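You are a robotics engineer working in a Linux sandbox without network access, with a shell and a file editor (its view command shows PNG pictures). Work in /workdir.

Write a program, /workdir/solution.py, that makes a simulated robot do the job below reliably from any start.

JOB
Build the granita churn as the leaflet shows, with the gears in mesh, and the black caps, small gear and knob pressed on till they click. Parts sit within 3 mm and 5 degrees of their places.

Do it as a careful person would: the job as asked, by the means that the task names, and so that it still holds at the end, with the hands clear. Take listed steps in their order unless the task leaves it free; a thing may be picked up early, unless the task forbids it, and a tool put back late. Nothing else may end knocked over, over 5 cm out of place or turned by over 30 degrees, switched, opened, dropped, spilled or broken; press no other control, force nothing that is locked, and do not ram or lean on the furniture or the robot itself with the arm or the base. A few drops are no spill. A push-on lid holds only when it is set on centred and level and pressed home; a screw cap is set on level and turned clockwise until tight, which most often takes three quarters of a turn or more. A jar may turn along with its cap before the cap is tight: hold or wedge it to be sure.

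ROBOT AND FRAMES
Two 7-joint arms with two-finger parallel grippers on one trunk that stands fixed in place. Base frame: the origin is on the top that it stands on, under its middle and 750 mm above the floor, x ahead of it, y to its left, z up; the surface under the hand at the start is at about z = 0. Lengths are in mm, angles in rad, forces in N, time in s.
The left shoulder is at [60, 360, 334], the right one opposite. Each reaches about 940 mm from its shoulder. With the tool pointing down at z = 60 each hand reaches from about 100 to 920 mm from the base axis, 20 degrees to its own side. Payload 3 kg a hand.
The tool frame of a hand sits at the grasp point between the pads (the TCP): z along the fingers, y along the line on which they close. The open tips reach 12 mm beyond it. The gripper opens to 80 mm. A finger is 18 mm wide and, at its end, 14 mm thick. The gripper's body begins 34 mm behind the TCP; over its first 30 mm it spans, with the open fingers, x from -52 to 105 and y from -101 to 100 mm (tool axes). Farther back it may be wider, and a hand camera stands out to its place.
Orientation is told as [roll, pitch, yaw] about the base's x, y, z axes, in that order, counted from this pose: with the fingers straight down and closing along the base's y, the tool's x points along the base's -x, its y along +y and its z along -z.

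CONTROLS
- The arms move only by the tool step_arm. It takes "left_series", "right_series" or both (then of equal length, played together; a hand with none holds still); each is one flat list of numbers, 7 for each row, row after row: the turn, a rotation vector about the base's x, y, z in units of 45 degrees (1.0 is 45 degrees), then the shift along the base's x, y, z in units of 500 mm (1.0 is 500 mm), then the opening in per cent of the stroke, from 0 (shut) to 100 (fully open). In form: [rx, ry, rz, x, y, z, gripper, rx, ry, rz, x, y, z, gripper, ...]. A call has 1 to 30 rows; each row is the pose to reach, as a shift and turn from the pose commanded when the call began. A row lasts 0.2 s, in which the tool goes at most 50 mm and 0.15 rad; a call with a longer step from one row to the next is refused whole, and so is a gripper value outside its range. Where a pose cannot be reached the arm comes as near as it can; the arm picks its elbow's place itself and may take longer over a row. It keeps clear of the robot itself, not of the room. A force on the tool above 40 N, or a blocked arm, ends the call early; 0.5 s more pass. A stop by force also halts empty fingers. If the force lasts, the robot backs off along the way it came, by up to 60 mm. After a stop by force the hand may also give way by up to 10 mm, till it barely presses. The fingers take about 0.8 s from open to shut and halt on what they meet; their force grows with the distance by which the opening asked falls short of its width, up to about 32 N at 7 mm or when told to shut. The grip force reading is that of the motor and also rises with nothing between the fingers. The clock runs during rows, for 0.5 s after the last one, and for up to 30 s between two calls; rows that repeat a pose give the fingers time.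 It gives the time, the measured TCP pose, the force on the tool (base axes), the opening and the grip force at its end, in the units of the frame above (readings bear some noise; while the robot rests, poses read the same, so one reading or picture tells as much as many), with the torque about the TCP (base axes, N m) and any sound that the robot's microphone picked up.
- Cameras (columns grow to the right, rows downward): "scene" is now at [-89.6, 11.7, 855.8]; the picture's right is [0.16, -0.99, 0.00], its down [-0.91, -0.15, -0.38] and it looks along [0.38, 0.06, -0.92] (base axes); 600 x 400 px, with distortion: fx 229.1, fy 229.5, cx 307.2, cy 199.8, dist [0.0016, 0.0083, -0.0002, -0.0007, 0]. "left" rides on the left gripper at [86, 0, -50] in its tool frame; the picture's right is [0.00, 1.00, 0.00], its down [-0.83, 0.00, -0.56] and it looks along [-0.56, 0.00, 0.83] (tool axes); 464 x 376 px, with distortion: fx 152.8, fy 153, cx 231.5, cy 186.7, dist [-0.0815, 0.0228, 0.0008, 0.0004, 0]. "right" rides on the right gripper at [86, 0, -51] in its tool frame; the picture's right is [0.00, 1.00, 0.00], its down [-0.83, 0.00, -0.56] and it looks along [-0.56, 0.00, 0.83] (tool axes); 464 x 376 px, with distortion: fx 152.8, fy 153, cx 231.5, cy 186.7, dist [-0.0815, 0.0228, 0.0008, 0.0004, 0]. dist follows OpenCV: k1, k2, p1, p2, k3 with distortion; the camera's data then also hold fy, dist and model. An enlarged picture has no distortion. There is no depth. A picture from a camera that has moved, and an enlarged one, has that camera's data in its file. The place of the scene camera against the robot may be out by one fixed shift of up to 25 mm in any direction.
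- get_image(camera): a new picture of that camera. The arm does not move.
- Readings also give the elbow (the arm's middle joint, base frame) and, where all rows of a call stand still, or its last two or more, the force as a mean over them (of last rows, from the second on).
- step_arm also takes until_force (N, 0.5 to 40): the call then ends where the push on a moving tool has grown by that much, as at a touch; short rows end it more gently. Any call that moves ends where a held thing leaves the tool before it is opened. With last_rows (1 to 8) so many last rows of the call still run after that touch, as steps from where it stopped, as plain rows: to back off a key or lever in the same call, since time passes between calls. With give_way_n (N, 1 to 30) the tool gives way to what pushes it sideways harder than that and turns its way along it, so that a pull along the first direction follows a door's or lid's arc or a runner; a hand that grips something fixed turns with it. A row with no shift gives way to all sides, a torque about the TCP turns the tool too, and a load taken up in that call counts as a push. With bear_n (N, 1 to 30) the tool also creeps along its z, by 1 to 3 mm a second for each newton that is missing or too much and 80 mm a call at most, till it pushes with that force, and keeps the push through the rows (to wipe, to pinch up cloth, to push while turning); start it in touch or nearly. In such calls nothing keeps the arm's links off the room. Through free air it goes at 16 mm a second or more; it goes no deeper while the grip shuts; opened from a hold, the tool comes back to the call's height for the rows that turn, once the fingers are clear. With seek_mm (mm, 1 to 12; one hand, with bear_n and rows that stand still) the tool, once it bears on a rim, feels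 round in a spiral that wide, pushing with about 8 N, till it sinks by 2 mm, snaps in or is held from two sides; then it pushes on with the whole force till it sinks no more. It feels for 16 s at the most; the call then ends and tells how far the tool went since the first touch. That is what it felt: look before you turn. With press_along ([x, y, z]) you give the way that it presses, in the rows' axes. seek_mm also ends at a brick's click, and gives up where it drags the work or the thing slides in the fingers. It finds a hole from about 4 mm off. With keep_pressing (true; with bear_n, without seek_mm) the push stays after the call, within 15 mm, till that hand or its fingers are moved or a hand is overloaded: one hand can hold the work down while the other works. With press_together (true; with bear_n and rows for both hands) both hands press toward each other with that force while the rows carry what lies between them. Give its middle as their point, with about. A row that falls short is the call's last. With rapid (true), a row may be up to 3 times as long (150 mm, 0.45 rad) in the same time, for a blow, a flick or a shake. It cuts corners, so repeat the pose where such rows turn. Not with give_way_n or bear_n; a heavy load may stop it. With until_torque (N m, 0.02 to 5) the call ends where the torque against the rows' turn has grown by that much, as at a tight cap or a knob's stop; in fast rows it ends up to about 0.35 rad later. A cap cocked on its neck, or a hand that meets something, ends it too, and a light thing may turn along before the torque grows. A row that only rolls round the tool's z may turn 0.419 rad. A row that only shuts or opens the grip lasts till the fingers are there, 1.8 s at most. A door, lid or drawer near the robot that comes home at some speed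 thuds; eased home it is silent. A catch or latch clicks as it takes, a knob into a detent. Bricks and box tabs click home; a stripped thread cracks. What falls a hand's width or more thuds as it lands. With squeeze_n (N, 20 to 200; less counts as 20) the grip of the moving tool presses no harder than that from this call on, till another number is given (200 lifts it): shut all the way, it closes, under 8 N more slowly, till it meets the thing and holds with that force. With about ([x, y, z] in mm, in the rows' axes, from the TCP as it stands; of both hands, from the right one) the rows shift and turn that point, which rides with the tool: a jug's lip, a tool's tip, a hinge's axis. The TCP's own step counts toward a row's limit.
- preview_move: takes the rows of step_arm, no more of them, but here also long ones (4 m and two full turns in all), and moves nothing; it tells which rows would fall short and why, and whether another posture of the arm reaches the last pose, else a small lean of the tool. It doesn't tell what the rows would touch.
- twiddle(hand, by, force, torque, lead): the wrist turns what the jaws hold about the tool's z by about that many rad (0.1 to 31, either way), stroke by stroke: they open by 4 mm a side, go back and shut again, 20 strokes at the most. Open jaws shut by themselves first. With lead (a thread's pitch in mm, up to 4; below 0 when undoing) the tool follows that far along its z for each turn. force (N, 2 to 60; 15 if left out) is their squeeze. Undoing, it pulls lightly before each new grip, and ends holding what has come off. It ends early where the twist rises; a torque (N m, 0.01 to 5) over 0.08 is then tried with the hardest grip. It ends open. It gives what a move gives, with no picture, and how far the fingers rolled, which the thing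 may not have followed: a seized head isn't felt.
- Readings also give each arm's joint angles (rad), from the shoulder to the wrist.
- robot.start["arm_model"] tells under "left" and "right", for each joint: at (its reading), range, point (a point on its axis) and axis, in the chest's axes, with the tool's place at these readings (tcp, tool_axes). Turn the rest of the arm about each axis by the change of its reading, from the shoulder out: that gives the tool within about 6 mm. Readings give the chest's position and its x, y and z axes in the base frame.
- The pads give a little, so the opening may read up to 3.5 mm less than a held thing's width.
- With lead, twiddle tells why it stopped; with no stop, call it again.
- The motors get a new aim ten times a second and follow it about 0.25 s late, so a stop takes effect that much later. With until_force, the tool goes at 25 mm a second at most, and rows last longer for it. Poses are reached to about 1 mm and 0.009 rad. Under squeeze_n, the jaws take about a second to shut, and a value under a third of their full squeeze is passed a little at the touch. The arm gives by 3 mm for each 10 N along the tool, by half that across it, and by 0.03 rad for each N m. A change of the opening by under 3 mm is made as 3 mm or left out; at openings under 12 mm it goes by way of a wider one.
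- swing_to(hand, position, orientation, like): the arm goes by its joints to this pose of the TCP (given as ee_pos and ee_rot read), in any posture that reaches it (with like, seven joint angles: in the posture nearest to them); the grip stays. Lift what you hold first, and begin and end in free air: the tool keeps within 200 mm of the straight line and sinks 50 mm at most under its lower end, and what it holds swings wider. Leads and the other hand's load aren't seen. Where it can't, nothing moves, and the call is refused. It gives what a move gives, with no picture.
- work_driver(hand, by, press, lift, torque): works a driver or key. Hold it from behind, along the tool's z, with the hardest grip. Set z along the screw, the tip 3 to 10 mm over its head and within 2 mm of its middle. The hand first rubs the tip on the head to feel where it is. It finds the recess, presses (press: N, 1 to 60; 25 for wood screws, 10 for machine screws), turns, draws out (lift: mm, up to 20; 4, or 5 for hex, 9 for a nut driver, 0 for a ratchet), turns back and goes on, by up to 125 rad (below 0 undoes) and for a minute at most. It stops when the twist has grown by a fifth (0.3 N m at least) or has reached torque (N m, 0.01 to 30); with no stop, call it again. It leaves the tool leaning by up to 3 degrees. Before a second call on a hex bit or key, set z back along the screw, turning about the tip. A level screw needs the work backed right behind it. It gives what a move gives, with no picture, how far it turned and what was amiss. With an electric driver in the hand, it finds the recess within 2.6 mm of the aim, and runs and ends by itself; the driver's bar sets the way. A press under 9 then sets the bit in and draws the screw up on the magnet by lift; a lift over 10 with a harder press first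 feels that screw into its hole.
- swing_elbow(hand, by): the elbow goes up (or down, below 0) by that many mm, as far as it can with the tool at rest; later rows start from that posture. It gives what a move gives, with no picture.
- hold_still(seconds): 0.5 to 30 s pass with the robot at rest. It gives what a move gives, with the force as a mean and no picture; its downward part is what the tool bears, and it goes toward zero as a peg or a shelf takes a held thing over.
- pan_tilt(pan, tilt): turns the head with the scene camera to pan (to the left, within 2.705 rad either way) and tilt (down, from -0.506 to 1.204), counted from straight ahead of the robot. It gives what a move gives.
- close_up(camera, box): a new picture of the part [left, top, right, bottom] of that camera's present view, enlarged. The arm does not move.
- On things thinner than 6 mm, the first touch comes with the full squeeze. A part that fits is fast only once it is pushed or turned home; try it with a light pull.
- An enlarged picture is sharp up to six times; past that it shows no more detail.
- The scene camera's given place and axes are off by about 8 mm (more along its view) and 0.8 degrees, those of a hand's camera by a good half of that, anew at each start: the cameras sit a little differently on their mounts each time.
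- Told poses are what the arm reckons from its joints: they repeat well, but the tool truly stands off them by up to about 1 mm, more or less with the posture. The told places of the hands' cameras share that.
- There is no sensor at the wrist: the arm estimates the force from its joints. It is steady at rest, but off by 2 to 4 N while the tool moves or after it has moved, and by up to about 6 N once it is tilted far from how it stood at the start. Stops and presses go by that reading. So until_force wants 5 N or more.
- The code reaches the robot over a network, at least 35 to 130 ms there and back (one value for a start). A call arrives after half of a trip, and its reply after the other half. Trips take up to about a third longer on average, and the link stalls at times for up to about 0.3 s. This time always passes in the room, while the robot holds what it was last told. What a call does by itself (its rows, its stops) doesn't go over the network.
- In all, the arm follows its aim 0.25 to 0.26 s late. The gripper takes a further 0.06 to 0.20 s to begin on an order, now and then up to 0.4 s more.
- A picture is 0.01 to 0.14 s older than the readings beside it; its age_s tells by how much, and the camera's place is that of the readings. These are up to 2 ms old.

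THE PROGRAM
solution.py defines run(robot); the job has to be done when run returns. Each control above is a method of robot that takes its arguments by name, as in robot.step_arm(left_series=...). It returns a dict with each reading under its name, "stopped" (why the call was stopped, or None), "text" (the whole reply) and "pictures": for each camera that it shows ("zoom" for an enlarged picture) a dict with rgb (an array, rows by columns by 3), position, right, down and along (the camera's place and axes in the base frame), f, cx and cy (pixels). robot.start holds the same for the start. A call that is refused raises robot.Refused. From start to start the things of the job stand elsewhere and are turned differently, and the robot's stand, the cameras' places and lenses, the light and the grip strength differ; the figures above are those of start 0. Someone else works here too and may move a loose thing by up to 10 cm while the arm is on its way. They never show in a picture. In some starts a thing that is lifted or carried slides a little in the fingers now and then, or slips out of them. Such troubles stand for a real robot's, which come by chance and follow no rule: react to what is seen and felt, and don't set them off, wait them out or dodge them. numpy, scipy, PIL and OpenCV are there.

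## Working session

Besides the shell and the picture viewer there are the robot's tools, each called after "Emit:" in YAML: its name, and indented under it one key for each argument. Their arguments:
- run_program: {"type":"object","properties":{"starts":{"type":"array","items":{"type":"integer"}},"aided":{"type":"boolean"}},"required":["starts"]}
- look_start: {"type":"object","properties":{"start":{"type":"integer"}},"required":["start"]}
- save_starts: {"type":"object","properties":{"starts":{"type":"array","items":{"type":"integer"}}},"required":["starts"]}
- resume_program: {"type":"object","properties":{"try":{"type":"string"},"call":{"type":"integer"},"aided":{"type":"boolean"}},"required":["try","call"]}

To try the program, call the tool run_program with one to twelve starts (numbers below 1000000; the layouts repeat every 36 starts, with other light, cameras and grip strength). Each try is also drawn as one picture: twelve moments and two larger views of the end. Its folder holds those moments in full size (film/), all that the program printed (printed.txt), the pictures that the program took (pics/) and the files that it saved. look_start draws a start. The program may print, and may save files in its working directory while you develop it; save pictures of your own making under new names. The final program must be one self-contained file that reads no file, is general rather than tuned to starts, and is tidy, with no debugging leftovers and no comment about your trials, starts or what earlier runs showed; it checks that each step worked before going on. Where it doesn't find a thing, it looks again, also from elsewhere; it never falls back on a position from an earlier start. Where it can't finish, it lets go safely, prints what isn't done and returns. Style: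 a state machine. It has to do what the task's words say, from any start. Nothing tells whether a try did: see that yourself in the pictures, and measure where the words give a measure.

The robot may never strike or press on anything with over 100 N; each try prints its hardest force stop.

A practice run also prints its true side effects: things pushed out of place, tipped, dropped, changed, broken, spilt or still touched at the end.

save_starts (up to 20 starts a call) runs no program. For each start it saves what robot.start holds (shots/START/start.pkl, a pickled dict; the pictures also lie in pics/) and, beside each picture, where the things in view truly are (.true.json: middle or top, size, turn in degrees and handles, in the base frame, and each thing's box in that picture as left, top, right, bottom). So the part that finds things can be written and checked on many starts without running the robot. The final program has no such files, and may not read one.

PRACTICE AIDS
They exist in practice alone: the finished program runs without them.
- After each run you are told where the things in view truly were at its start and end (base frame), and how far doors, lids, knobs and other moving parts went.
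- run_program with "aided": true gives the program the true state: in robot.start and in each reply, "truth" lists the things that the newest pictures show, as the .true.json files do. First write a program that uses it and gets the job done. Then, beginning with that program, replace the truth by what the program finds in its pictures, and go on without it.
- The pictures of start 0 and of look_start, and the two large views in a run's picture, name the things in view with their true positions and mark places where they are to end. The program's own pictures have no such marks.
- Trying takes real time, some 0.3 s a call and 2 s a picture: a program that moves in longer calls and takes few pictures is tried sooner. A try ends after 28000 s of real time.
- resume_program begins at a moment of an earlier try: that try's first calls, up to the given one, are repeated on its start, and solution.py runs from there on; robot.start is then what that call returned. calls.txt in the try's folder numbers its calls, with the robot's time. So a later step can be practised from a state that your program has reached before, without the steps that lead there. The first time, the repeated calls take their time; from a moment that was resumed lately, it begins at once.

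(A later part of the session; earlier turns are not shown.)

```bash
cd /workdir && cat src/i_churn.py
```

```text
# ---------------------------------------------------------------- the state machine

STATIONS = {'right': [(240, -880), (420, -770), (240, -660), (420, -550), (240, -440), (420, -330), (240, -220),
                      (420, -110), (190, -50)],
            'left': [(190, 130), (420, 110), (270, 250), (420, 330), (240, 440)]}
SURVEY_HEIGHT, BELOW_FINGERS = 400.0, (100, 0, 364, 214)
ROUND_THE_STAND = ((-1.6, 290, 10, 0), (-0.6, 330, 130, 0.3), (0.3, 300, -110, -0.4), (1.3, 290, 10, 0),
                   (2.6, 290, 10, 0), (0, 340, -250, -0.6), (0, 400, 0, 0), (0.4, 420, -330, -0.6))
PARKED = {'right': tool_at(280, -560, 600), 'left': tool_at(260, 490, 620)}
MOST_SETBACKS, MOST_STATES = 36, 200  # for one part
IN_HAND = (1.5, 0.5, 1.5, 0.02, 0.04, 0.01)
TOUCH, BUMP = 7.0, 16.0  # forces

Plan = collections.namedtuple('Plan', 'cost part hand grasp part_pose fetch bring target')


class Churn:
    """Each state is a method that does its share of the job and returns the next state."""

    def __init__(self, robot):
        self.robot = robot
        self.hands = [Hand(robot, name) for name in ('right', 'left')]
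        self.trunk = Trunk([hand.arm.shoulder for hand in self.hands])
        unexplored = BENCH[::8, ::8].reshape(-1, 2)
        self.clutter = as_balls(np.c_[unexplored, np.where(unexplored[:, 0] > 400, 250, 150)], 12.0)
        self.walls = np.array([740.0, 700.0])
        bare = Room(self.clutter, self.walls, self.trunk, MAST_BALLS)
        self.parks = {hand.name: bare.best_posture(hand.arm, [PARKED[hand.name]])[1] for hand in self.hands}
        self.close_views, self.wide_views = [], []
        self.stand, self.parts, self.built = None, [], []
        self.plan = None  # for the part that is being dealt with
        self.aim = np.eye(4)  # that part's planned turn on its seat
        self.bias, self.clarity = np.eye(4), 1.0  # how that part showed in the fingers when it was taken
        self.clicks = 0  # how many the hand had heard before that part
        self.retreat = None  # the height and the pose by which the hand gets back into free air
        self.traces = collections.defaultdict(list)  # where the missing parts of each kind were last
        self.clues = []  # those of these places that are still to be searched
        self.leads, self.decoys = [], []  # where something like it was seen, and where that proved to be something else
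        self.setbacks, self.barred, self.trouble, self.failed = 0, [], None, None

    def run(self):
        state, states_spent = self.rise, collections.Counter()
        while state:
            states_spent[len(self.built)] += 1
            if self.setbacks >= MOST_SETBACKS or states_spent[len(self.built)] > MOST_STATES:
                return self.give_up()
            try:
                state = state()
            except (Trouble, self.robot.Refused) as trouble:
                print(f'{state.__name__}: {trouble}')
                self.setbacks, self.trouble, self.failed = self.setbacks + 1, trouble, state
                state = self.recover

    @property
    def step(self):
        return STEPS[len(self.built)]

    @property
    def part(self):
        return self.plan.part

    @property
    def hand(self):
        return self.plan.hand

    # ------------------------------------------------------------ helpers: moving about

    def other(self, hand):
        return self.hands[hand is self.hands[0]]

    def room(self, hand, without=None, parked=True):
        """What a hand must keep clear of, with the other arm parked or where it is."""
        other = self.other(hand)
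        things = [as_balls(part.skin, 0.0) for part in self.parts if part is not without
                  and part.holder not in self.hands and not (without and part.holder is without)]
        links = np.vstack([other.arm.column,
                           other.arm.balls(self.parks[other.name] if parked else other.joints, other.load)])
        return Room(np.vstack([self.clutter] + things), self.walls, self.trunk,
                    np.vstack([MAST_BALLS, links + (0, 0, 0, 18), (*other.arm.shoulder, Trunk.SHOULDER_FENCE)]))

    def park(self, hand):
        if norm(origin(hand.pose) - origin(PARKED[hand.name])) > 20:
            hand.travel(self.parks[hand.name], self.room(hand, parked=False))

    def go(self, hand, posture):
        """Takes a hand to a posture, once the other arm is out of the way."""
        self.park(self.other(hand))
        hand.travel(posture, self.room(hand))

    def go_to(self, way):
        """Takes the hand to the top of a way, and asks the robot whether it would follow it down."""
        try:
            self.go(self.hand, way.posture)
            if not self.hand.can_follow(between(*way.poses[1:], 5)):
                raise NoWay(f'the {self.hand.name} arm cannot reach down as planned')
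        except NoWay:
            self.barred.append((self.hand.name, way.poses[-1]))
            raise
        self.retreat = way.poses[1][2, 3], way.poses[0]

    def back_off(self):
        """Takes the hand straight up, and from there as far back to where it came down from as the arm will go."""
        if self.retreat:
            (height, hover), hand = self.retreat, self.hand
            with contextlib.suppress(FellShort):
                if hand.pose[2, 3] < height - 2:
                    hand.move(raised(hand.pose, height - hand.pose[2, 3]), pace=12)
            with contextlib.suppress(FellShort):
                if hand.pose[2, 3] < hover[2, 3] - 5:
                    hand.move(hover, pace=25)
            self.retreat = None

    def let_go(self):
        self.hand.unload()
        self.hand.grip(self.plan.grasp.width + RELEASE)
        if self.plan.grasp.entry and self.retreat:
            self.hand.slide(-self.hand.pose[:3, 2] * self.plan.grasp.entry, pace=10)
        self.back_off()

    def visit(self, hand, poses, count):
        """Takes the hand to as many of the poses as it can reach, up to `count`; yields at each."""
        room = self.room(hand)
        for pose in poses:
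            found = count and room.around_hand(pose, hand.gap) > 15 and room.best_posture(hand.arm, [pose], 3.0)
            if found and room.around_arm(hand.arm, found[1], hand.load) > 10:
                try:
                    self.go(hand, found[1])
                except NoWay:
                    continue
                count -= 1
                yield pose

    def circle_over(self, hand, point, height, count):
        """Visits poses from which the hand's camera looks down on a point from several sides."""
        heading = yaw_of(hand.pose @ POINTING_DOWN)
        poses = [standing(*point[:2], height + back / 3, heading + turned) @ tool_at(-back, 0, 0)
                 for back in (0, 110, 220) for turned in (0, 1.2, -1.2, 2.4, -2.4)]
        return self.visit(hand, poses, count)

    def tour(self, hand, variant):
        """Visits the stations over the hand's side of the bench; each `variant` has other points of view."""
        heading, aside = 0.5 * np.sin(2.0 * variant), 50 * np.sin(1.3 * variant)
        stations = [tool_at(x, y + aside, SURVEY_HEIGHT, heading) for x, y in STATIONS[hand.name]]
        return self.visit(hand, stations, len(stations))

    # ------------------------------------------------------------ helpers: looking

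    def screened(self, views, part):
        """The views, with the hand and all the other parts as what may hide `part`."""
        for view in views:
            view.blockers[1:] = [(other.shape, other.pose) for other in self.parts if other is not part
                                 and norm(origin(other.pose) - origin(part.pose)) < 250]
        return views

    def look(self, hand, part, margin):
        return self.screened([hand.look_at(part.skin[::20], margin)], part)[0]

    def views_over(self, points, margin, height):
        """Pictures of some points from several sides, by the nearer hand if it can get there."""
        middle, hands = np.atleast_2d(points).mean(0), [hand for hand in self.hands if hand.aimed]
        busy = self.plan and self.hand
        for hand in sorted(hands, key=lambda each: norm(each.arm.shoulder - middle) - 300 * (each is busy)):
            if hand.opening < Hand.STROKE and not hand.held_gap:
                hand.grip(Hand.STROKE)
            if views := [hand.look_at(points, margin) for _ in self.circle_over(hand, middle, height, 3)]:
                return views
        return []

    def views_round_stand(self, hand):
        x, y, _ = origin(self.stand.pose)
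        ahead = np.arctan2(y - hand.arm.shoulder[1], x - hand.arm.shoulder[0])
        poses = [standing(x, y, z, ahead + hand.arm.side * heading) @ tool_at(forward, 0, 0, 0, lean)
                 for heading, z, forward, lean in ROUND_THE_STAND]
        return [self.look(hand, self.stand, 15) for _ in self.visit(hand, poses, 5)]

    def is_new(self, part):
        return not any(overlap(each, part) for each in self.parts)

    def was_there(self, find):
        """A find's merit in the pictures of the survey."""
        return settle(find.rest, find.spot, self.close_views, 3, False)[1]

    def doubt(self, find):
        """What to take off a find's merit for being far from the missing part's traces, or there from the start."""
        away = min((norm(origin(find.spot) - trace) for trace in self.traces[find.kind.name]), default=100)
        return 0.3 * self.was_there(find) + away / 5000 if away > 40 else 0.0

    def sifted(self, views):
        """The views, less those known parts in them that could be taken for the one that is sought."""
        for part in self.parts:
            if part.shape.paint.tint == self.step.kind.shape.paint.tint and (
                    part.holder or part is self.stand or settle(part.rest, part.spot, views, 4, False)[1] > FOUND):
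                for view in views:
                    view.claim(part.shape, part.pose)
        return views

    def strayed(self):
        """Whether the part lies too far from where it was planned for."""
        part, grasp = self.part, self.plan.grasp
        room = self.room(self.hand, without=part).around_hand(part.spot @ grasp.pose, opening_for(grasp))
        return norm(part.skin - carry(self.plan.part_pose, part.shape.skin)).max() > (4 if room > 1 else 0.8)

    def sight_loose(self, span, least, turned):
        """Takes a close look at the part on the bench and updates its pose; its merit must be above `least`."""
        part = self.part
        spot, mark = settle(part.rest, part.spot, [self.look(self.hand, part, span + 6)], span, turned)
        if mark < least:
            raise Lost(f'the {part.kind.name} is not where it was')
        part.lay(part.rest, spot)

    def sight_stand(self, views):
        """Updates the stand's pose, and so those of the parts in it; tells whether the views show enough for that."""
        stand, views = self.stand, self.screened(views, self.stand)
        if edge_count(stand.shape, stand.pose, views) < 70:
            return False
        for span in (3, 10, 30):
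            pose = stand.pose if span == 3 else search(stand.shape, stand.pose, views, (span, span, 0, 0, 0, span / 120))
            pose, support = fit(stand.shape, pose, views, (span, span, 0.3, 0, 0, span / 120))
            if support > 0.62:
                stand.local = pose
                return True
        raise StandMoved('the stand is not where it was')

    def sight_seat(self):
        """Updates the seat's pose by the stand and, where the hand hides that, by the part that bears the seat.

        The large gear is always looked at, as it may have been turned.
        """
        base, stand_seen = self.base(), self.sight_stand([self.look(self.hand, self.stand, 10)])
        free = base.kind is LARGE_GEAR
        if base is self.stand or stand_seen and not free:
            return
        views = [self.look(self.hand, base, 8)]
        if edge_count(base.shape, base.pose, views) > 70:
            starts = base.pose, search(base.shape, base.pose, views, (2.5, 2.5, 2, 0, 0, free * PI / 24))
            pose, support = best_fit(base.shape, starts, views, (1.5, 1.5, 1.5, 0, 0, 0.04))
            if support < 0.35:
                raise StandMoved(f'the {base.kind.name} is not where it was')
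            base.attach(self.stand, crank_turned(pose, views) if free else pose)

    def fit_load(self, view, local):
        """The pose of the held part in the tool's frame, as the view shows it near `local`, and its support."""
        tool, support = fit(self.part.shape.moved(local), view.tool, [view], IN_HAND, (8, 5, 3, 2, 2))
        return inverse(view.tool) @ tool @ local, support

    def sight_load(self):
        """Follows the held part, which may have slid or swung in the fingers."""
        view, last = self.look(self.hand, self.part, 14), self.part.local @ inverse(self.bias)
        seen, support = self.fit_load(view, last)
        if support < self.clarity - 0.04:
            found = search(self.part.shape.moved(last), view.tool, [view], (8, 0, 10, 0, 0.25, 0))
            starts = [inverse(view.tool) @ found] + [shift(*-view.tool[2, :3] * slide) for slide in (3, 6, 9, 12)]
            other = max((self.fit_load(view, start @ last) for start in starts), key=lambda each: each[1])
            if other[1] > support + 0.06:
                seen, support = other
        if support > 0.4 * self.clarity:
            self.part.local = seen @ self.bias

    def sight_built(self):
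        """Looks at the part on its seat from two sides and updates its pose; tells whether it is there."""
        part, hand, views, closer = self.part, self.hand, [], []
        for _ in self.circle_over(hand, origin(part.pose), 260, 2):
            views.append(self.look(hand, self.stand, 10))
            closer.append(self.look(hand, part, 14))
        self.sight_stand(views)
        closer, twist = self.screened(closer, part), 0.05 * bool(part.kind.period)
        starts = [part.pose, search(part.shape, part.pose, closer, (3, 3, 3, 0, 0, twist))]
        pose, support = best_fit(part.shape, starts, closer, (2, 2, 3, 0, 0, twist))
        if support < 0.55:
            higher = search(part.shape, raised(part.pose, 8), closer, (4, 4, 8, 0, 0, 2 * twist))
            pose, support = best_fit(part.shape, (pose, higher), closer, (2, 2, 3, 0.05, 0.05, twist))
        part.attach(self.stand, pose)
        return support > 0.75 or merit(part.shape, pose, closer) > 0.2

    # ------------------------------------------------------------ helpers: planning

    def base(self):
        return next((part for part in self.built if part.kind is self.step.base), self.stand)

    def seat(self):
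        """The pose that the present step's part is to have."""
        step, stand = self.step, self.stand.pose
        x, y, _ = carry(inverse(stand) @ self.base().pose, (*step.at, 0))
        return stand @ standing(x, y, step.z, step.yaw)

    def height(self):
        """How far the part is above its seat."""
< truncated lines 290-563 >
...-Z * (plan.fetch.lift + 4), pace=3, until_force=TOUCH):
            hand.slide(-Z * 2.5)
            hand.slide(way, pace=3, until_force=25)
            hand.slide(Z * 6)
        moved = shift(*(origin(hand.pose) - origin(pose))[:2])
        thing.local = moved @ thing.spot @ turn(Z * plan.grasp.skew) @ thing.rest.pose if thing is part else moved @ thing.pose
        self.retreat = plan.bring.poses[1][2, 3], plan.bring.poses[0]
        self.let_go()
        if part.propped or not plan.grasp.width:
            self.mislay(part)
        return self.resume if thing is part else self.seek_stand

    def approach(self):
        self.go_to(self.plan.fetch)
        if self.hand.opening < Hand.STROKE:
            self.hand.grip(Hand.STROKE)
        self.sight_loose(8, 0.55 if self.part.propped else 0.35, self.part.kind is not PACK)
        return self.replan if self.strayed() else self.grasp

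    def replan(self):
        self.setbacks, self.retreat = self.setbacks + 1, None
        return self.choose

    def grasp(self):
        part, hand = self.part, self.hand
        hand.grip(opening_for(self.plan.grasp))
        self.come_near(part.spot @ self.plan.grasp.pose, self.plan.fetch.lift)
        self.sight_loose(2, 0.2, False)
        self.close_on(part.spot @ self.plan.grasp.pose)
        way_out = self.trunk.way_out(part.skin)
        if way_out.any():
            hand.slide(Z * 5)
            hand.slide(way_out, pace=10)
        return self.carry

    def come_near(self, pose, height):
        self.hand.move(raised(pose @ shift(z=-self.plan.grasp.entry), height), until_force=BUMP)

    def close_fingers(self, pose):
        """Goes down around the part and grips it."""
        entry = self.plan.grasp.entry
        for stop in (pose @ shift(z=-entry), pose @ shift(z=-5)) if entry else [raised(pose, 5)]:
            self.hand.move(stop, pace=6, until_force=TOUCH + 1)
        self.hand.move(pose, pace=3)
        self.hand.grip(0)
        if abs(self.hand.gap - self.plan.grasp.width) > 2.5:
            raise Lost(f'the fingers did not close on the {self.part.kind.name} as they should')

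    def close_on(self, pose):
        """Grips the part and notes how it lies in the fingers."""
        part, hand = self.part, self.hand
        self.close_fingers(pose)
        part.local = part.local if part.holder else part.spot @ turn(Z * self.plan.grasp.skew) @ part.rest.pose
        view = self.look(hand, part, 10)
        x, _, z = carry(inverse(view.tool), origin(pose))
        nod = rotvec_between(view.tool, pose) @ pose[:3, 1]
        part.holder, part.local = hand, shift(x, 0, z) @ turn(Y * nod) @ inverse(pose) @ part.pose
        seen, self.clarity = self.fit_load(view, part.local)
        self.bias = inverse(seen) @ part.local
        hand.take_on(carry(part.local, part.shape.skin))
        self.clicks = hand.clicks

    def carry(self):
        self.back_off()
        self.sight_load()
        self.go_to(self.plan.bring)
        return self.set_down if on_bench(self.part.kind, self.plan.target) else self.insert

    def route(self):
        """Plans anew for the part in the hand: to its seat or, after repeated trouble, to a free spot."""
        part, plan, hand = self.part, self.plan, self.hand
        room, load = self.room(hand), carry(part.local, part.shape.skin[::8])
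        offers = [self.seats, self.stopovers] if self.setbacks % 3 else [self.stopovers, self.seats]
        for offer in offers + [self.turnovers, functools.partial(self.turnovers, index=2)]:
            targets = offer(part)
            places = self.allowed(hand, priced(room, targets, inverse(part.local), plan.grasp.width + RELEASE))
            bring = targets and best_way(room, hand.arm, places, hand.gap, load, HARD, *self.heights(targets))
            if bring:
                self.adopt(plan._replace(bring=bring, target=targets[bring.end][1]))
                return self.carry
        raise Trouble(f'there is nowhere to take the {part.kind.name}')

    def set_down(self):
        part, hand = self.part, self.hand
        self.sight_load()
        pose = self.plan.target @ inverse(part.local)
        hand.move(raised(pose, NEAR))
        if hand.slide(-Z * (NEAR - 5), pace=5, until_force=TOUCH):
            hand.slide(-Z * min(7, hand.clearance - 1.6), pace=1.2, until_force=5)
        rest = min(part.kind.rests, key=lambda each: norm(each.pose[2, :3] - self.plan.target[2, :3]))
        part.lay(rest, self.plan.target @ inverse(rest.pose))
        self.let_go()
        self.setbacks += 1
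        return self.choose

    # ------------------------------------------------------------ states: building it in

    def insert(self):
        """Brings the part over its seat, looking at both on the way down."""
        part, step, hand = self.part, self.step, self.hand
        for height in (step.lead + 14, step.lead + 2.5):
            self.sight_load()
            self.sight_seat()
            over = raised(self.seat() @ self.aim, height) @ inverse(part.local)
            hand.align(over, carry(part.local, part.shape.skin[::10]))
        self.retreat = over[2, 3] + 8, self.retreat[1]
        return self.lower

    def lower(self):
        """Lowers the part till it bears, and feels for the way on wherever it catches."""
        hand, catches = self.hand, 0
        while self.height() > 4:
            before = self.height()
            way, pace = (12, 1.5) if before > self.step.lead - 4 or catches else (before - 3, 4)
            if not hand.slide(-Z * min(way, before - 2), pace=pace, until_force=TOUCH) and self.height() > before - 1:
                self.sight_load()
                if self.height() < max(4, self.step.lead - 60):
                    break
                catches += 1
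                if catches > 4:
                    raise Trouble(f'the {self.part.kind.name} did not go in')
                self.work_free(catches)
        return self.press

    def work_free(self, catches):
        """Twists the large gear into mesh; feels in a spiral for any other hole."""
        hand, down = self.hand, [0, 0, -1]
        if self.part.kind is LARGE_GEAR and self.height() < GEAR_THICKNESS + 1 and catches % 2:
            twists = np.outer(np.sin(np.arange(1, 17) * PI / 8), (0, 0, 0, 0, 0, 0.12))
            hand.rows(twists, bear_n=6, press_along=down, about=(origin(self.part.pose) - origin(hand.pose)).tolist())
        else:
            hand.rows(np.zeros((3, 6)), bear_n=12, seek_mm=3, press_along=down)

    def press(self):
        for push in (16, 23) if self.step.clicks else (10,):
            if self.hand.clicks == self.clicks:
                self.hand.slide(-Z * (max(self.height(), 0) + 3 + 0.4 * push), pace=1.2, until_force=push)
        return self.centre if self.part.kind is LID else self.release

    def centre(self):
        """Draws the can and the paddle onto the stand's axis by the lid, so that the bridge will go on."""
        off = origin(self.stand.pose) - origin(self.part.pose)
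        self.hand.align(shift(*off[:2], 0.6) @ self.hand.pose, np.zeros((1, 3)))
        for part in self.built[-2:]:
            part.local = shift(*-origin(part.local)[:2]) @ part.local
        return self.release

    def release(self):
        self.part.attach(self.stand, self.seat() @ self.aim)
        self.let_go()
        return self.check

    def check(self):
        """Looks whether the part sits as it should."""
        part, hand = self.part, self.hand
        hand.grip(Hand.STROKE)
        if not self.sight_built():
            raise Lost(f'the {part.kind.name} is not on its seat')
        clicked = hand.clicks != self.clicks
        if self.height() > (5 if clicked else 2.5) or self.step.clicks and not clicked:
            self.setbacks += 2
            return self.push_home if self.step.clicks and self.height() < 5 else self.retake
        self.built.append(part)
        self.setbacks, self.barred = 0, []
        return self.choose

    def retake(self):
        """Takes off a part that is not home, to set it on anew; a light pull tells whether it is fast after all."""
        hand, pose = self.hand, self.part.pose @ hold_of(self.part.rest, self.plan.grasp)
        self.go_to(self.plan.bring)
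        hand.grip(opening_for(self.plan.grasp))
        self.come_near(pose, NEAR)
        self.retreat = pose[2, 3] + self.step.lead + 14, self.retreat[1]
        self.close_on(pose)
        if hand.slide(Z * 8, pace=1.5, until_force=12):
            return self.carry
        self.clicks -= self.step.clicks
        return self.press

    def push_home(self):
        """Presses on the top of a part that has not clicked, with the fingers shut."""
        part, hand = self.part, self.hand
        top = part.skin[:, 2].max()
        room, ends = self.room(hand, without=part), [tool_at(*origin(part.pose)[:2], top + 11.7, yaw) for yaw in spins(0)]
        way = best_way(room, hand.arm, priced(room, [(0.0, end) for end in ends], np.eye(4), 0), 0, NO_LOAD,
                       HARD, rise=70)
        if not way:
            raise Trouble(f'there is no way to press on the {part.kind.name}')
        self.go_to(way)
        hand.grip(0)
        hand.move(raised(way.poses[-1], 5), pace=10)
        hand.slide(-Z * 24, pace=1.2, until_force=30)
        self.back_off()
        return self.retake if hand.clicks == self.clicks else self.check

    # ------------------------------------------------------------ states: trouble and the end

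    def recover(self):
        """Gets the hand back into free air and decides where to take up the job again."""
        if self.wide_views or not self.stand:
            return self.survey
        if self.failed in (self.trim_margins, self.route):
            self.barred = []
        if self.failed in (self.grasp, self.tug):
            self.barred.append((self.hand.name, self.plan.fetch.poses[-1]))
        if not self.plan or self.part not in self.parts:
            return self.choose
        part, hand = self.part, self.hand
        if part in self.built:
            if self.retreat:
                self.let_go()
            return self.seek_stand if self.failed == self.tug else self.choose
        if hand.held_gap:
            self.back_off()
            return self.seek_stand if isinstance(self.trouble, StandMoved) else self.route
        slipped, missed = part.holder is hand, isinstance(self.trouble, Lost)
        if slipped and self.failed in (self.insert, self.lower, self.press):
            return self.release
        if slipped or missed:
            self.mislay(part, *[self.plan.part_pose] * slipped)
        self.let_go()
        return self.seek_stand if isinstance(self.trouble, StandMoved) else self.resume

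    def resume(self):
        """Takes up the job again by what has become of the part."""
        if self.part not in self.parts:
            return self.start_search
        if self.part.holder is self.hand:
            return self.route
        return self.choose if self.part.holder is None or self.part in self.built else self.check

    def start_search(self):
        self.clues, self.decoys = self.traces[self.step.kind.name][:3], []
        return self.seek

    def seek(self):
        """Looks for a missing part: around where it was last seen, then, if the job cannot go on, all over the bench."""
        kind, clue = self.step.kind, self.clues[:1]
        if clue:
            views = self.views_over(self.clues.pop(0), 170, 300)
        elif self.loose():
            return self.choose
        else:
            self.setbacks, self.decoys = self.setbacks + 3, self.decoys[-3:]
            views = [hand.look(BELOW_FINGERS) for hand in self.hands for _ in self.tour(hand, self.setbacks)]
        found = candidates(kind.rests, self.sifted(views), 3)
        if clue and len(views) > 1 and all(mark < SURE for mark, _, _ in found):
            found.append(anyhow(kind, views, clue[0], 190))
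        finds = [(mark, Part(kind, rest, spot)) for mark, rest, spot in found if mark > LIKELY]
        finds = sorted(((mark - self.doubt(find), find) for mark, find in finds), key=lambda each: -each[0])
        self.leads = [(mark, find) for mark, find in finds if mark > LIKELY]
        return self.inspect

    def inspect(self):
        """Takes a close look at the likeliest lead, to tell whether it is the part and how it lies."""
        kind = self.step.kind
        leads = [lead for lead in self.leads if all(norm(origin(lead[1].spot) - decoy) > 20 for decoy in self.decoys)]
        if not leads:
            return self.seek
        first_mark, lead = leads[0]
        views = self.sifted(self.views_over(lead.skin[::10], 25, lead.skin[:, 2].max() + 130))
        mark, rest, spot = identify(lead, views)
        if mark < 0.36 or mark - self.doubt(part := Part(kind, rest, spot)) + max(first_mark - mark, 0) / 3 < FOUND:
            self.decoys.append(origin(lead.spot))
            self.setbacks += 1
            return self.inspect if len(self.decoys) % 2 else self.seek
        for other in self.parts[1:]:
            if other.holder is None and overlap(other, part) and merit(other.shape, other.pose, views) < FOUND:
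                self.mislay(other)
        self.parts.append(part)
        if self.was_there(part) > LIKELY:
            self.clutter = apart_from([part], self.clutter)
        self.leads = [each for each in leads[1:] if not overlap(each[1], part)]
        if self.missing(kind):
            return self.inspect
        self.traces[kind.name].clear()
        return self.choose

    def seek_stand(self):
        """Finds the stand again after it has been moved."""
        stand = self.stand
        views = self.views_over(origin(stand.pose), 220, 380)
        found = [spot for mark, _, spot in candidates(STAND.rests, views, 0) if mark > 0.2
                 and norm(origin(spot) - origin(stand.pose)) < 160]
        if found:
            stand.local = found[0] @ turn(Z * PI * (found[0][:3, 0] @ stand.pose[:3, 0] < 0))
        self.sight_stand(views)
        return self.resume

    def give_up(self):
        """Puts down what is held, clears the hands away and tells what is left to do."""
        for last_step in (self.put_away, *(functools.partial(self.park, hand) for hand in self.hands)):
            try:
                last_step()
            except (Trouble, self.robot.Refused) as trouble:
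                print(f'give_up: {trouble}')
        print('Not done:', ', '.join(step.kind.name for step in STEPS[len(self.built):]) or 'parking the hands')

    def put_away(self):
        if self.plan and self.hand.held_gap:
            self.back_off()
            self.adopt(self.plan._replace(bring=self.plan.fetch, target=self.plan.part_pose))
            self.go_to(self.plan.bring)
            self.set_down()
        elif self.plan:
            self.let_go()

    def finish(self):
        for hand in self.hands:
            self.park(hand)
        print('The churn is built.')


def run(robot):
    Churn(robot).run()
```

```bash
cd /workdir && sed -n 288,565p src/i_churn.py
```

```text
    def height(self):
        """How far the part is above its seat."""
        return self.part.pose[2, 3] - self.seat()[2, 3]

    def seats(self, part):
        """The (cost, pose) pairs in which a part may sit on its seat."""
        seat = self.seat()
        if part.kind is not LARGE_GEAR:
            return [(0.0, seat @ turn(Z * yaw)) for yaw in spins(part.kind.period)]
        small = self.built[-1].pose
        across = np.arctan2(*(origin(seat) - origin(small))[1::-1])
        meshing = across - CRANK_TO_TOOTH - (yaw_of(small) + PI / 12 - across) / 2
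        first = wrap(meshing - yaw_of(seat), PI / 12)
        return [(EASY if yaw else 0.0, seat @ turn(Z * (first + yaw))) for yaw in spins(PI / 12)]

    def free_spots(self, part, rest, room):
        """Yields spots on the bench, with much room around them, on which a part may be put down in a rest."""
        grid = np.array([(x, y, 20) for x in range(240, 520, 20) for y in range(-440, 320, 20)], float)
        yaws = np.arange(0, rest.period - 0.01, PI / 6) if rest.alike > 1 else [0.0]
        footprint = thinned(rest.shape.skin * (1, 1, 0), 25)
        space = np.array([room.around_points(grid[:, None] + carry(turn(Z * yaw), footprint)).min(1) for yaw in yaws])
        worth = np.minimum(space, 90) - norm(grid[:, :2] - (330, origin(self.stand.pose)[1])) / 15
        worth[:, norm(grid[:, :2] - origin(part.pose)[:2]) < 30] -= 50
        for trace in itertools.chain(*self.traces.values()):
            worth[:, norm(grid - trace) < 150] -= 60
        worth[space < 20] = -np.inf
        while np.isfinite(worth.max()):
            row, cell = np.unravel_index(worth.argmax(), worth.shape)
            yield standing(*grid[cell, :2], 0, yaws[row])
            worth[row, norm(grid - grid[cell]) < 70] = -np.inf

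    def holds(self, part, room):
        """The tool poses, in the part's frame, by which it is held or for which there is room."""
        if part.holder:
            return [inverse(part.local)]
        spots = [part.spot @ turn(Z * yaw) for yaw in spins(part.rest.period)]
        fitting = (grasp for grasp in part.rest.grasps if grasp.cost < HARD
                   and any(room.around_hand(spot @ grasp.pose, opening_for(grasp)) > 1.5 for spot in spots))
        return [hold_of(part.rest, grasp) for grasp in itertools.islice(fitting, 12)]

    def stopovers(self, part, bound=EASY - 0.5, rest=None):
        """The (cost, pose) pairs in which a part may be put down so that it can then be built in within `bound`.

        In any `rest` but the first it is enough that a hand can then take the part.
        """
        rest, kept, targets = rest or part.kind.rests[0], (part.rest, part.holder, part.local), []
        room = self.room(self.hands[0], without=part)
        holds = self.holds(part, room)
        poses = [turn(Z * yaw) @ rest.pose for yaw in spins(rest.period if rest.alike > 1 else 0)]
        spots = (spot for spot in itertools.islice(self.free_spots(part, rest, room), 250)
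                 if any(room.around_hand(spot @ pose @ hold, 40) > 4 for pose in poses for hold in holds))
        for spot in list(itertools.islice(spots, 40 if rest.alike > 1 else 4)):
            part.lay(rest, spot)
            onward = self.best_plan(part, self.seats(part) if rest is part.kind.rests[0] else None, bound)
            if onward:
                targets += [(onward.cost / 3, spot @ pose) for pose in poses]
            if len(targets) > max(5, len(poses)):
                break
        part.rest, part.holder, part.local = kept
        return targets

    def turnovers(self, part, index=1):
        """The same for a fallen part and one of its kind's later rests, as long as that is no step back."""
        rests = part.kind.rests
        return self.stopovers(part, rest=rests[index]) if index <= rests.index(part.rest.plain) else []

    def allowed(self, hand, ends):
        """The (cost, tool pose) pairs, with no end of cost for those at which this hand has failed."""
        barred = [pose for name, pose in self.barred if name == hand.name]
        return [(np.inf if any(norm(origin(end) - origin(pose)) < 6 and norm(rotvec_between(end, pose)) < 0.12
                               for pose in barred) else cost, end) for cost, end in ends]

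    def heights(self, targets):
        """How far over these targets (cost, pose) the way down is plumb, and where it begins: above the posts."""
        if on_bench(self.step.kind, targets[0][1]):
            return (NEAR,), 130
        return (self.step.lead + 14,), max(self.step.lead + 45, 205 - targets[0][1][2, 3])

    def best_plan(self, part, targets, bound):
        """The cheapest way to take a part to one of the `targets` (cost, pose) or, with None, just to take it.

        With a `bound` over HARD the part is to be tugged, so it needs no room to be lifted.
        """
        rooms = {hand: self.room(hand, without=part) for hand in self.hands if hand.aimed}
        room, best, lifted = next(iter(rooms.values())), None, bound <= HARD
        poses = [part.spot @ turn(Z * yaw) @ part.rest.pose for yaw in spins(part.rest.period)]
        for grasp in part.rest.grasps:
            if grasp.cost + 0.3 >= bound:
                break
            gap, hold = opening_for(grasp), hold_of(part.rest, grasp)
            picks = priced(room, [(grasp.cost, pose) for pose in poses], inverse(part.rest.pose) @ grasp.pose, gap)
            if min(cost for cost, _ in picks) >= bound:
                continue
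            places = priced(room, targets or [], hold, grasp.width + RELEASE)
            load = carry(inverse(hold), part.shape.skin[::8]) if lifted else NO_LOAD
            for hand in rooms:
                change = 0.3 if self.plan and hand is not self.hand else 0.0
                left = bound - change - min((cost for cost, _ in places), default=0.0)
                fetch = best_way(rooms[hand], hand.arm, self.allowed(hand, picks), gap, load, left)
                if fetch and not targets:
                    bound = change + fetch.cost
                    best = Plan(bound, part, hand, grasp, poses[fetch.end], fetch, None, None)
                elif fetch and (bring := best_way(rooms[hand], hand.arm, self.allowed(hand, places), gap, load,
                                                  bound - change - fetch.cost, *self.heights(targets))):
                    bound = change + fetch.cost + bring.cost
                    best = Plan(bound, part, hand, grasp, poses[fetch.end], fetch, bring, targets[bring.end][1])
        return best

    def tug_holds(self, part, count):
        """Up to `count` different plans for taking hold of a part that is to be tugged."""
        kept, plans = self.barred, []
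        while len(plans) < count and (plan := self.best_plan(part, None, 3 * HARD)):
            plans.append(plan)
            self.barred = self.barred + [(hand.name, plan.fetch.poses[-1]) for hand in self.hands]
        self.barred = kept
        return plans

    def best_tug(self, thing, plans, way):
        """The first of the `plans` that will slide a thing along `way`, priced by how well the next part can then be taken."""
        body = np.vstack([part.skin[::4] for part in self.parts if thing in (part, part.holder)])
        rooms, kept = {hand: self.room(hand, without=thing) for hand in self.hands}, thing.local
        for plan in plans:
            start, end, hand = plan.fetch.poses[2], shift(*way) @ plan.fetch.poses[2], plan.hand
            if (passable(rooms[hand], start, end, plan.grasp.width, carry(inverse(start), body))
                    and rooms[hand].best_posture(hand.arm, [start, end])):
                thing.local = shift(*way) @ kept
                away = best_way(self.room(hand, without=plan.part), hand.arm, [(0.0, end)], plan.grasp.width + RELEASE,
                                NO_LOAD, HARD)
                takes = [take.cost for part in self.loose() if away and (take := self.best_plan(part, None, HARD))]
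                thing.local = kept
                if away:
                    return takes and plan._replace(cost=min(takes), bring=away)

    def cheapest(self, parts, offer, bound):
        """The best plan for taking any of the parts to one of the targets on `offer` for it."""
        best = None
        for part in parts:
            targets = offer(part)
            best = targets and self.best_plan(part, targets, best.cost if best else bound) or best
        return best

    def loose(self):
        """The parts on the bench that would do for the present step."""
        return [part for part in self.parts if part.kind is self.step.kind and part.holder is None]

    def missing(self, kind):
        return sum(step.kind is kind for step in STEPS) - sum(part.kind is kind for part in self.parts)

    def mislay(self, part, *poses):
        """Forgets where a part is; it will be looked for where it seemed to be, and then near these poses."""
        self.traces[part.kind.name][:0] = [origin(pose) * (1, 1, 0) for pose in (part.pose, *poses)]
        self.parts.remove(part)

    def adopt(self, plan):
        self.plan, self.aim = plan, inverse(self.seat()) @ plan.target

    # ------------------------------------------------------------ states: getting to know the bench

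    def rise(self):
        for hand in self.hands:
            hand.move(raised(hand.pose, max(0, SURVEY_HEIGHT - hand.pose[2, 3])))
        return self.survey

    def survey(self):
        self.close_views, self.wide_views = [], []
        for hand in self.hands:
            views = []
            for _ in self.tour(hand, self.setbacks):
                views.append(hand.look(BELOW_FINGERS))
                self.wide_views.append(hand.look_wide())
            if not views:
                raise Trouble(f'the {hand.name} hand reached no point of view')
            hand.wood = np.median([view.wood for view in views if view.colours], 0)
            self.close_views += views
        self.walls = np.minimum(bench_limits(self.wide_views) - 5, 735)
        return self.find_stand

    def find_stand(self):
        found = candidates(STAND.rests, self.close_views, 0)
        if not found:
            raise Trouble('the stand is not to be seen')
        self.stand = Part(STAND, *found[0][1:])
        self.parts = [self.stand]
        return self.calibrate

    def calibrate(self):
        """Finds how each camera truly sits on its hand, from views all round the stand.

        The hand that gets farther round it also tells where the stand is.
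        """
        stand, seen = self.stand, []
        rounds = [self.views_round_stand(hand) for hand in reversed(self.hands)]
        for views in sorted(filter(None, rounds), key=lambda views: norm(np.mean([view.pose[:2, 0] for view in views], 0))):
            pose, support = fit_camera(stand.shape, stand.pose, views, bool(seen))
            if support > 0.7 and len(views) > 1:
                hand = views[0].hand
                hand.correction, hand.aimed = inverse(views[0].told) @ views[0].pose, True
                stand.local, seen = pose, seen + views
        if not seen:
            raise Trouble('the cameras could not be calibrated on the stand')
        for view in self.close_views + self.wide_views:
            view.pose = view.told @ view.hand.correction
        vote = badge_side(stand.pose, seen + self.close_views)
        if abs(vote) < 0.1:
            raise Trouble('the badge on the stand is not to be seen')
        stand.local = stand.pose @ turn(Z * PI * (vote < 0))
        return self.map_bench

    def map_bench(self):
        for kind in (PACK, CAN, PADDLE, LID, BRIDGE, LARGE_GEAR, CAP, SMALL_GEAR, KNOB):
            for mark, rest, spot in candidates(kind.rests[:1], self.close_views, self.missing(kind)):
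                if self.missing(kind) and mark > FOUND and self.is_new(part := Part(kind, rest, spot)):
                    self.parts.append(part)
        self.clutter = clutter(obstacle_points(self.wide_views), self.parts)
        self.wide_views = []
        return self.choose

    # ------------------------------------------------------------ states: fetching a part

    def choose(self):
        """Picks the next part and a plan for it: straight to its seat if that is easy, else by way of a free spot."""
        if len(self.built) == len(STEPS):
            return self.finish
        if not self.loose():
            return self.start_search
        best = self.cheapest(self.loose(), self.seats, EASY)
        in_reach = [] if best else [part for part in self.loose() if self.best_plan(part, None, HARD)]
        for offer in (self.stopovers, self.seats, functools.partial(self.stopovers, bound=HARD),
                      self.turnovers, functools.partial(self.turnovers, index=2)):
            best = best or self.cheapest(in_reach, offer, HARD)
        if not best:
            return self.make_room
        self.adopt(best)
        best.part.local = best.part_pose
        return self.approach

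    def make_room(self):
        """Plans a short tug, at the next part or else at the stand, after which a hand can take that part."""
        choices = [(part, [part]) for part in self.loose()]
        if any(norm(origin(part.pose) - origin(self.stand.pose)) < 320 for part in self.loose()):
            choices.append((self.stand, [part for part in self.built if part.kind is PACK]))
        for thing, handles in choices:
            plans = [plan for part in handles for plan in self.tug_holds(part, 1 if part.holder else 10)]
            plans.sort(key=lambda plan: plan.cost)
            for length in (42, 75, 110) if plans else ():
                tugs = [tug for way in length * circle(12) if (tug := self.best_tug(thing, plans, way))]
                if tugs:
                    self.plan = min(tugs, key=lambda tug: tug.cost)
                    return self.tug
        return self.trim_margins

    def trim_margins(self):
        """Gives up some of the safety margin over the clutter near the next part; the hand will feel its way there."""
        for part in self.loose():
            self.clutter[norm(self.clutter[:, :2] - origin(part.pose)[:2]) < 150, 2] -= 12
        self.setbacks += 6
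        raise Trouble(f'there is no clear way to take the {self.step.kind.name}')

    def tug(self):
        """Slides a part over the bench, or the stand by a pack that sits in it."""
        hand, part, plan = self.hand, self.part, self.plan
        thing, way = part.holder or part, origin(plan.bring.poses[2]) - origin(plan.fetch.poses[2])
        self.setbacks += 2
        self.go_to(plan.fetch)
        hand.grip(opening_for(plan.grasp))
        if thing is part:
            part.local = plan.part_pose
            self.sight_loose(8, 0.35, False)
            if self.strayed():
                return self.replan
        pose = part.spot @ plan.grasp.pose if thing is part else plan.fetch.poses[2]
        self.come_near(pose, plan.fetch.lift)
        if plan.grasp.width:
            self.close_fingers(pose)
            hand.slide(way + Z, pace=3, until_force=34)
        elif not hand.slide(-Z * (plan.fetch.lift + 4), pace=3, until_force=TOUCH):
            hand.slide(-Z * 2.5)
            hand.slide(way, pace=3, until_force=25)
```

```bash
cd /workdir && cat dev/debug.py && cat dev/lg.sh && ls runs | tail -30
```

```text
"""Development wrapper: logs, overlays and checkpoints around the state machine."""
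import sys,os,time,glob,pickle,traceback,copy
sys.path.insert(0,'/workdir/dev')
import lib
from lib import *
import ctypes
cv2.setNumThreads(1)
    for _n in ('openblas_set_num_threads','openblas_set_num_threads64_','scipy_openblas_set_num_threads64_','scipy_openblas_set_num_threads'):
        try: getattr(ctypes.CDLL(_l),_n)(1)
        except AttributeError: pass
np.set_printoptions(precision=2,suppress=True,linewidth=200)
STATES='replan start_search inspect trim_margins make_room tug centre retake resume seek route push_home rise survey find_stand calibrate map_bench choose approach grasp carry insert lower release check press recover give_up finish set_down seek_part seek_stand review redo'.split()
LOG=[];G={'n':0,'clock':0,'state':'','truth':[]}
def log(*a):
    with open('log.txt','a') as f: print(f"{G['clock']:6.1f}",*a,file=f)
def p6(T): return np.r_[origin(T),np.degrees(Rotation.from_matrix(T[:3,:3]).as_euler('xyz'))].round(2)
def short(t):
    t=str(t or '');i=t.find('; the commanded pose');return (t[:i] if i>0 else t)[:260].replace('the force on the tool changed by as much as was asked','TOUCH')
def true_near(part):
    m=(part.skin.min(0)+part.skin.max(0))/2
    t=[x for x in G['truth'] if 'centre' in x]
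    if t:
        x=min(t,key=lambda x:norm(np.array(x['centre'])-m));return f"mine {m.round(1)} true {x['centre']} yaw {x['yaw']} tilt {x['tilt']} z {x['foot_top_z']}"
    return ''
SEEN={}
def track(truth):
    c=G.get('churn');held=c and c.plan and c.hand.held_gap and c.part
    for t in truth:
        if 'centre' not in t: continue
        p=np.array(t['centre']);old=SEEN.setdefault(t['name'],[])
        if held and norm(p-(held.skin.min(0)+held.skin.max(0))/2)<12 and p[2]>held.shape.skin[:,2].max()/2+3:
            e=p-(held.skin.min(0)+held.skin.max(0))/2
            if norm(e)>2.2 or abs(t['tilt']-np.degrees(tilt_of(held.pose)))>2.5: log('     HELD off',t['name'],e.round(1),'tilt',t['tilt'],round(np.degrees(tilt_of(held.pose))))
            continue
        if not any(norm(p-q)<3 for q,_ in old):
            if G['state'] not in('survey',) : log('     NEW',t['name'],t['centre'],t['yaw'],t['tilt'],'was',[q.astype(int).tolist() for q,_ in old][-4:] if len(old)<7 else '')
            old.append((p,t))
class Proxy:
    def __init__(s,r): s._r=r;s.start=r.start;s.Refused=r.Refused
    def __getattr__(s,name):
        f=getattr(s._r,name)
        def call(**k):
            if time.time()-T0>1500: raise Watchdog()
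            try: r=f(**k)
            except s.Refused as e: log('   REFUSED',name,str(e)[:200],np.round(k.get('position',0)),np.round(k.get('like',0),2));raise
            G['n']+=1
            if 'clock' in r: G['clock']=r['clock']
            if r.get('truth') and name in('get_image','close_up'): G['truth']=r['truth'];track(r['truth'])
            if name in('step_arm','swing_to','hold_still'):
                h=k.get('hand') or ('left' if 'left_series' in k else 'right')
                ser=k.get(h+'_series');opt={a:b for a,b in k.items() if a not in(h+'_series','hand','position','orientation','like')}
                extra={a:b for a,b in r.items() if not a.startswith(('left_','right_','chest','head','truth','text','pictures','clock','stopped','left joints allow','right joints allow'))}
                log('  ',name[:5],h[0],(len(ser)//7,(np.array(ser[-4:-1])*500).round(1).tolist(),round(ser[-1]*.8)) if ser else '',opt or '','->',r[h+'_ee_pos'],'F',r[h+'_force'],'gap',r[h+'_finger_gap'],short(r['stopped']),extra or '')
            elif name=='preview_move' and 'every row' not in r['text']: log('   preview',r['text'][:300])
            return r
        return call
def save(view,items,text):
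    os.makedirs('dbg',exist_ok=True)
    cv2.imwrite(f"dbg/{G['clock']:06.1f}_{len(os.listdir('dbg')):03d}_{G['state']}.jpg",overlay(view,items,text=text),[cv2.IMWRITE_JPEG_QUALITY,92])
_fit=lib.fit
def fit_(shape,pose,views,freedom,*a,**k):
    p,s=_fit(shape,pose,views,freedom,*a,**k)
    if sys._getframe(1).f_code.co_name not in('settle','refined'):
        d=inverse(pose)@p;log('     fit',sys._getframe(1).f_code.co_name,p6(d),round(s,2))
        for v in views[:2]: save(v,[(shape,p)],f"{G['clock']:.0f} {G['state']} {s:.2f}")
    return p,s
lib.fit=fit_
_settle=lib.settle
def settle_(rest,spot,views,span=8.0,turned=True):
    p,m=_settle(rest,spot,views,span,turned)
    if sys._getframe(1).f_code.co_name=='sight_loose':
        log('     settle',p6(inverse(spot)@p)[[0,1,5]],'at',p6(p)[[0,1,5]],round(m,2));save(views[0],[(rest.shape,p)],f"{G['clock']:.0f} {G['state']} {m:.2f}")
    return p,m
lib.settle=settle_
_cand=lib.candidates
def cand_(rests,views,count):
    kind=next(k for k in KINDS.values() if rests[0] is k.rests[0])
    f=_cand(rests,views,count);log('     cand',kind.name,[(round(float(m),2),kind.rests.index(r),p6(s)[[0,1,5]].round().astype(int).tolist()) for m,r,s in f[:count+2+2*(len(rests)>1)]]);return f
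lib.candidates=cand_
_id=lib.identify
def id_(lead,views):
    kind=lead.kind;m,r,s=_id(lead,views);log('     identify',kind.name,len(views),round(m,2),r and (kind.rests.index(r.plain),'PROPPED' if r is not r.plain else '',p6(s@r.pose)),r and true_near(Part(kind,r,s))[:120])
    if r:
        for v in views: save(v,[(r.shape,s)],f"{G['clock']:.0f} id {m:.2f}")
    return m,r,s
_any=lib.anyhow
def any_(kind,*a):
    m,r,s=_any(kind,*a);log('     anyhow',round(m,2),kind.rests.index(r.plain),'PROPPED' if r is not r.plain else '',p6(s@r.pose));return m,r,s
lib.anyhow=any_
lib.identify=id_
KINDS={k.name:k for k in vars(lib).values() if isinstance(k,Kind)}
TRUNK=Trunk([(60,-360,334),(60,360,334)])
class P(pickle.Pickler):
    def persistent_id(s,o):
        if isinstance(o,Proxy): return 'robot'
        if isinstance(o,View): return 'none'
        if isinstance(o,Trunk): return 'trunk'
        if isinstance(o,Kind): return ('kind',o.name)
        if isinstance(o,(Rest,Shape)):
            for k in KINDS.values():
                if o is k.shape: return ('shape',k.name)
                for i,r in enumerate(k.rests):
                    if o is r: return ('rest',k.name,i)
            if o is G['churn'].trunk.shape: return 'trunk'
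class U(pickle.Unpickler):
    def persistent_load(s,i):
        if i=='robot': return s.robot
        if i=='none': return None
        if i=='trunk': return TRUNK
        k=KINDS[i[1]];return k if i[0]=='kind' else k.shape if i[0]=='shape' else k.rests[i[2]]
def wrapstate(name):
    f=getattr(Churn,name)
    def g(self):
        G['state']=name;G['churn']=self;t=time.process_time()
        log('STATE',name,len(self.built),self.part.kind.name if self.plan else '','calls',G['n'])
        if name in('choose','insert','lower','check','carry','recover','seek') and self.parts[1:] and not G.get('offline'):
            os.makedirs('ck',exist_ok=True);failed,self.failed=self.failed,self.failed and self.failed.__name__
            with open(f"ck/{G['n']:04d}_{name}.pkl",'wb') as o: P(o).dump((G['n'],G['clock'],name,self))
            self.failed=failed
        if name=='choose' and not G.get('offline') and open('/workdir/dev/mode.txt').read().strip()=='survey': return None
        if name=='map_bench' and not G.get('offline'):
            with open('views.pkl','wb') as o: pickle.dump([[(dict(rgb=v.rgb,f=v.f,cx=v.centre[0],cy=v.centre[1]),v.pose,v.tool,v.wood) for v in vs] for vs in (self.close_views,self.wide_views)]+[SEEN],o)
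        try: r=f(self)
        except (Trouble,self.robot.Refused) as e: log('TROUBLE',e);raise
        if name in('choose','route') and self.plan and r in(self.approach,self.carry):
            pl=self.plan;log('     plan',self.part.kind.name,pl.hand.name,'cost',round(pl.cost,2),'grasp',round(pl.grasp.width),round(pl.grasp.cost,1),'fetch',round(pl.fetch.cost,2),p6(pl.fetch.poses[2]@POINTING_DOWN).round(),'bring',round(pl.bring.cost,2),p6(pl.bring.poses[2]@POINTING_DOWN).round(),'cpu',round(time.process_time()-t,1))
        if name=='calibrate': log('     stand',p6(self.stand.pose),[p6(h.correction) for h in self.hands],'walls',self.walls)
        if name=='check': log('     local',self.part.kind.name,p6(self.part.local),'merit',G.get('merit'),true_near(self.part)[:230])
        if name=='map_bench':
            from data import cloud_pic
            cv2.imwrite('cloud.png',cloud_pic(np.vstack([self.clutter[:,:3]]+[p.skin for p in self.parts])))
            for p in self.parts:
                m=(p.skin.min(0)+p.skin.max(0))/2;d=[(round(norm(m-q)),n) for n,l in SEEN.items() for q,_ in l]
                if d and min(d)[0]>6: log('     MISPLACED',p.kind.name,m.round(),min(d))
            if len(self.parts)<14: log('     MISSING',14-len(self.parts))
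        return r
    g.__name__=name;setattr(Churn,name,g)
_sb=Churn.sight_built
def sb_(self):
    m=_sb(self);G['merit']=round(m,2);return m
Churn.sight_built=sb_
_ec=lib.edge_count
def ec_(*a):
    n=_ec(*a);log('     edges',n);return n
lib.edge_count=ec_
for n in STATES:
    if hasattr(Churn,n): wrapstate(n)
_carry=Churn.carry
def carry_(self):
    drops=G.setdefault('drops',[] if G.get('offline') else open('/workdir/dev/drops.txt').read().strip().split(','))
    if self.part.kind.name in drops and self.hand.pose[2,3]<self.retreat[0]-3:
        drops.remove(self.part.kind.name);hand=self.hand;dice=np.random.default_rng(int(abs(hand.pose[0,3])*1000))
        hand.slide(Z*dice.uniform(70,110),turning=np.r_[dice.normal(size=2)*.12,0]);log('FORCED DROP',self.part.kind.name)
        hand.unload();hand.opening=min(80,self.plan.grasp.width+12);hand.slide(np.r_[dice.normal(size=2)*12,30],pace=15)
        raise Lost('forced drop')
    return _carry(self)
carry_.__name__='carry';Churn.carry=carry_
T0=time.time()
class Watchdog(Exception): pass
def run(robot):
    robot=Proxy(robot);t=time.time()
    try:
        if robot.start.get('clock',1)==0 and 'arm_model' in robot.start: Churn(robot).run()
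        else:
            u=U(open(open('/workdir/dev/resume.txt').read().strip(),'rb'));u.robot=robot
            G['n'],G['clock'],name,c=u.load();print('resumed',G['clock'],robot.start.get('clock'))
            c.failed=c.failed and getattr(c,c.failed);c.close_views=[];c.traces=c.traces if isinstance(c.traces,dict) else collections.defaultdict(list,{c.step.kind.name:c.traces})
            first=getattr(c,name);c.rise=first;c.run()
    except Exception: traceback.print_exc(file=sys.stdout,limit=-4)
    import resource;print('real',round(time.time()-t),'cpu',round(time.process_time()),'MB',resource.getrusage(0).ru_maxrss//1024)
#!/bin/bash
# usage: lg.sh RUN [pattern]
grep -E "${2:-plan|local|TROUBLE|preview|TOUCH|REFUSED|stopped|sound|click}" /workdir/runs/$1*/log.txt | sed 's/{.until_force.: /{uf /; s/stopped in row/row/; s/ (left hand)//; s/ (right hand)//; s/   */ /g' | cut -c1-${3:-240}
044_start66
044_start94
045_start147
045_start149
045_start151
045_start153
045_start155
045_start157
045_start175
046_start180
046_start181
046_start184
046_start192
046_start194
046_start196
046_start211
047_start182
047_start183
047_start185
047_start186
047_start187
047_start188
047_start189
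048_start182
048_start186
048_start188
048_start189
048_start192
048_start194
048_start196
```

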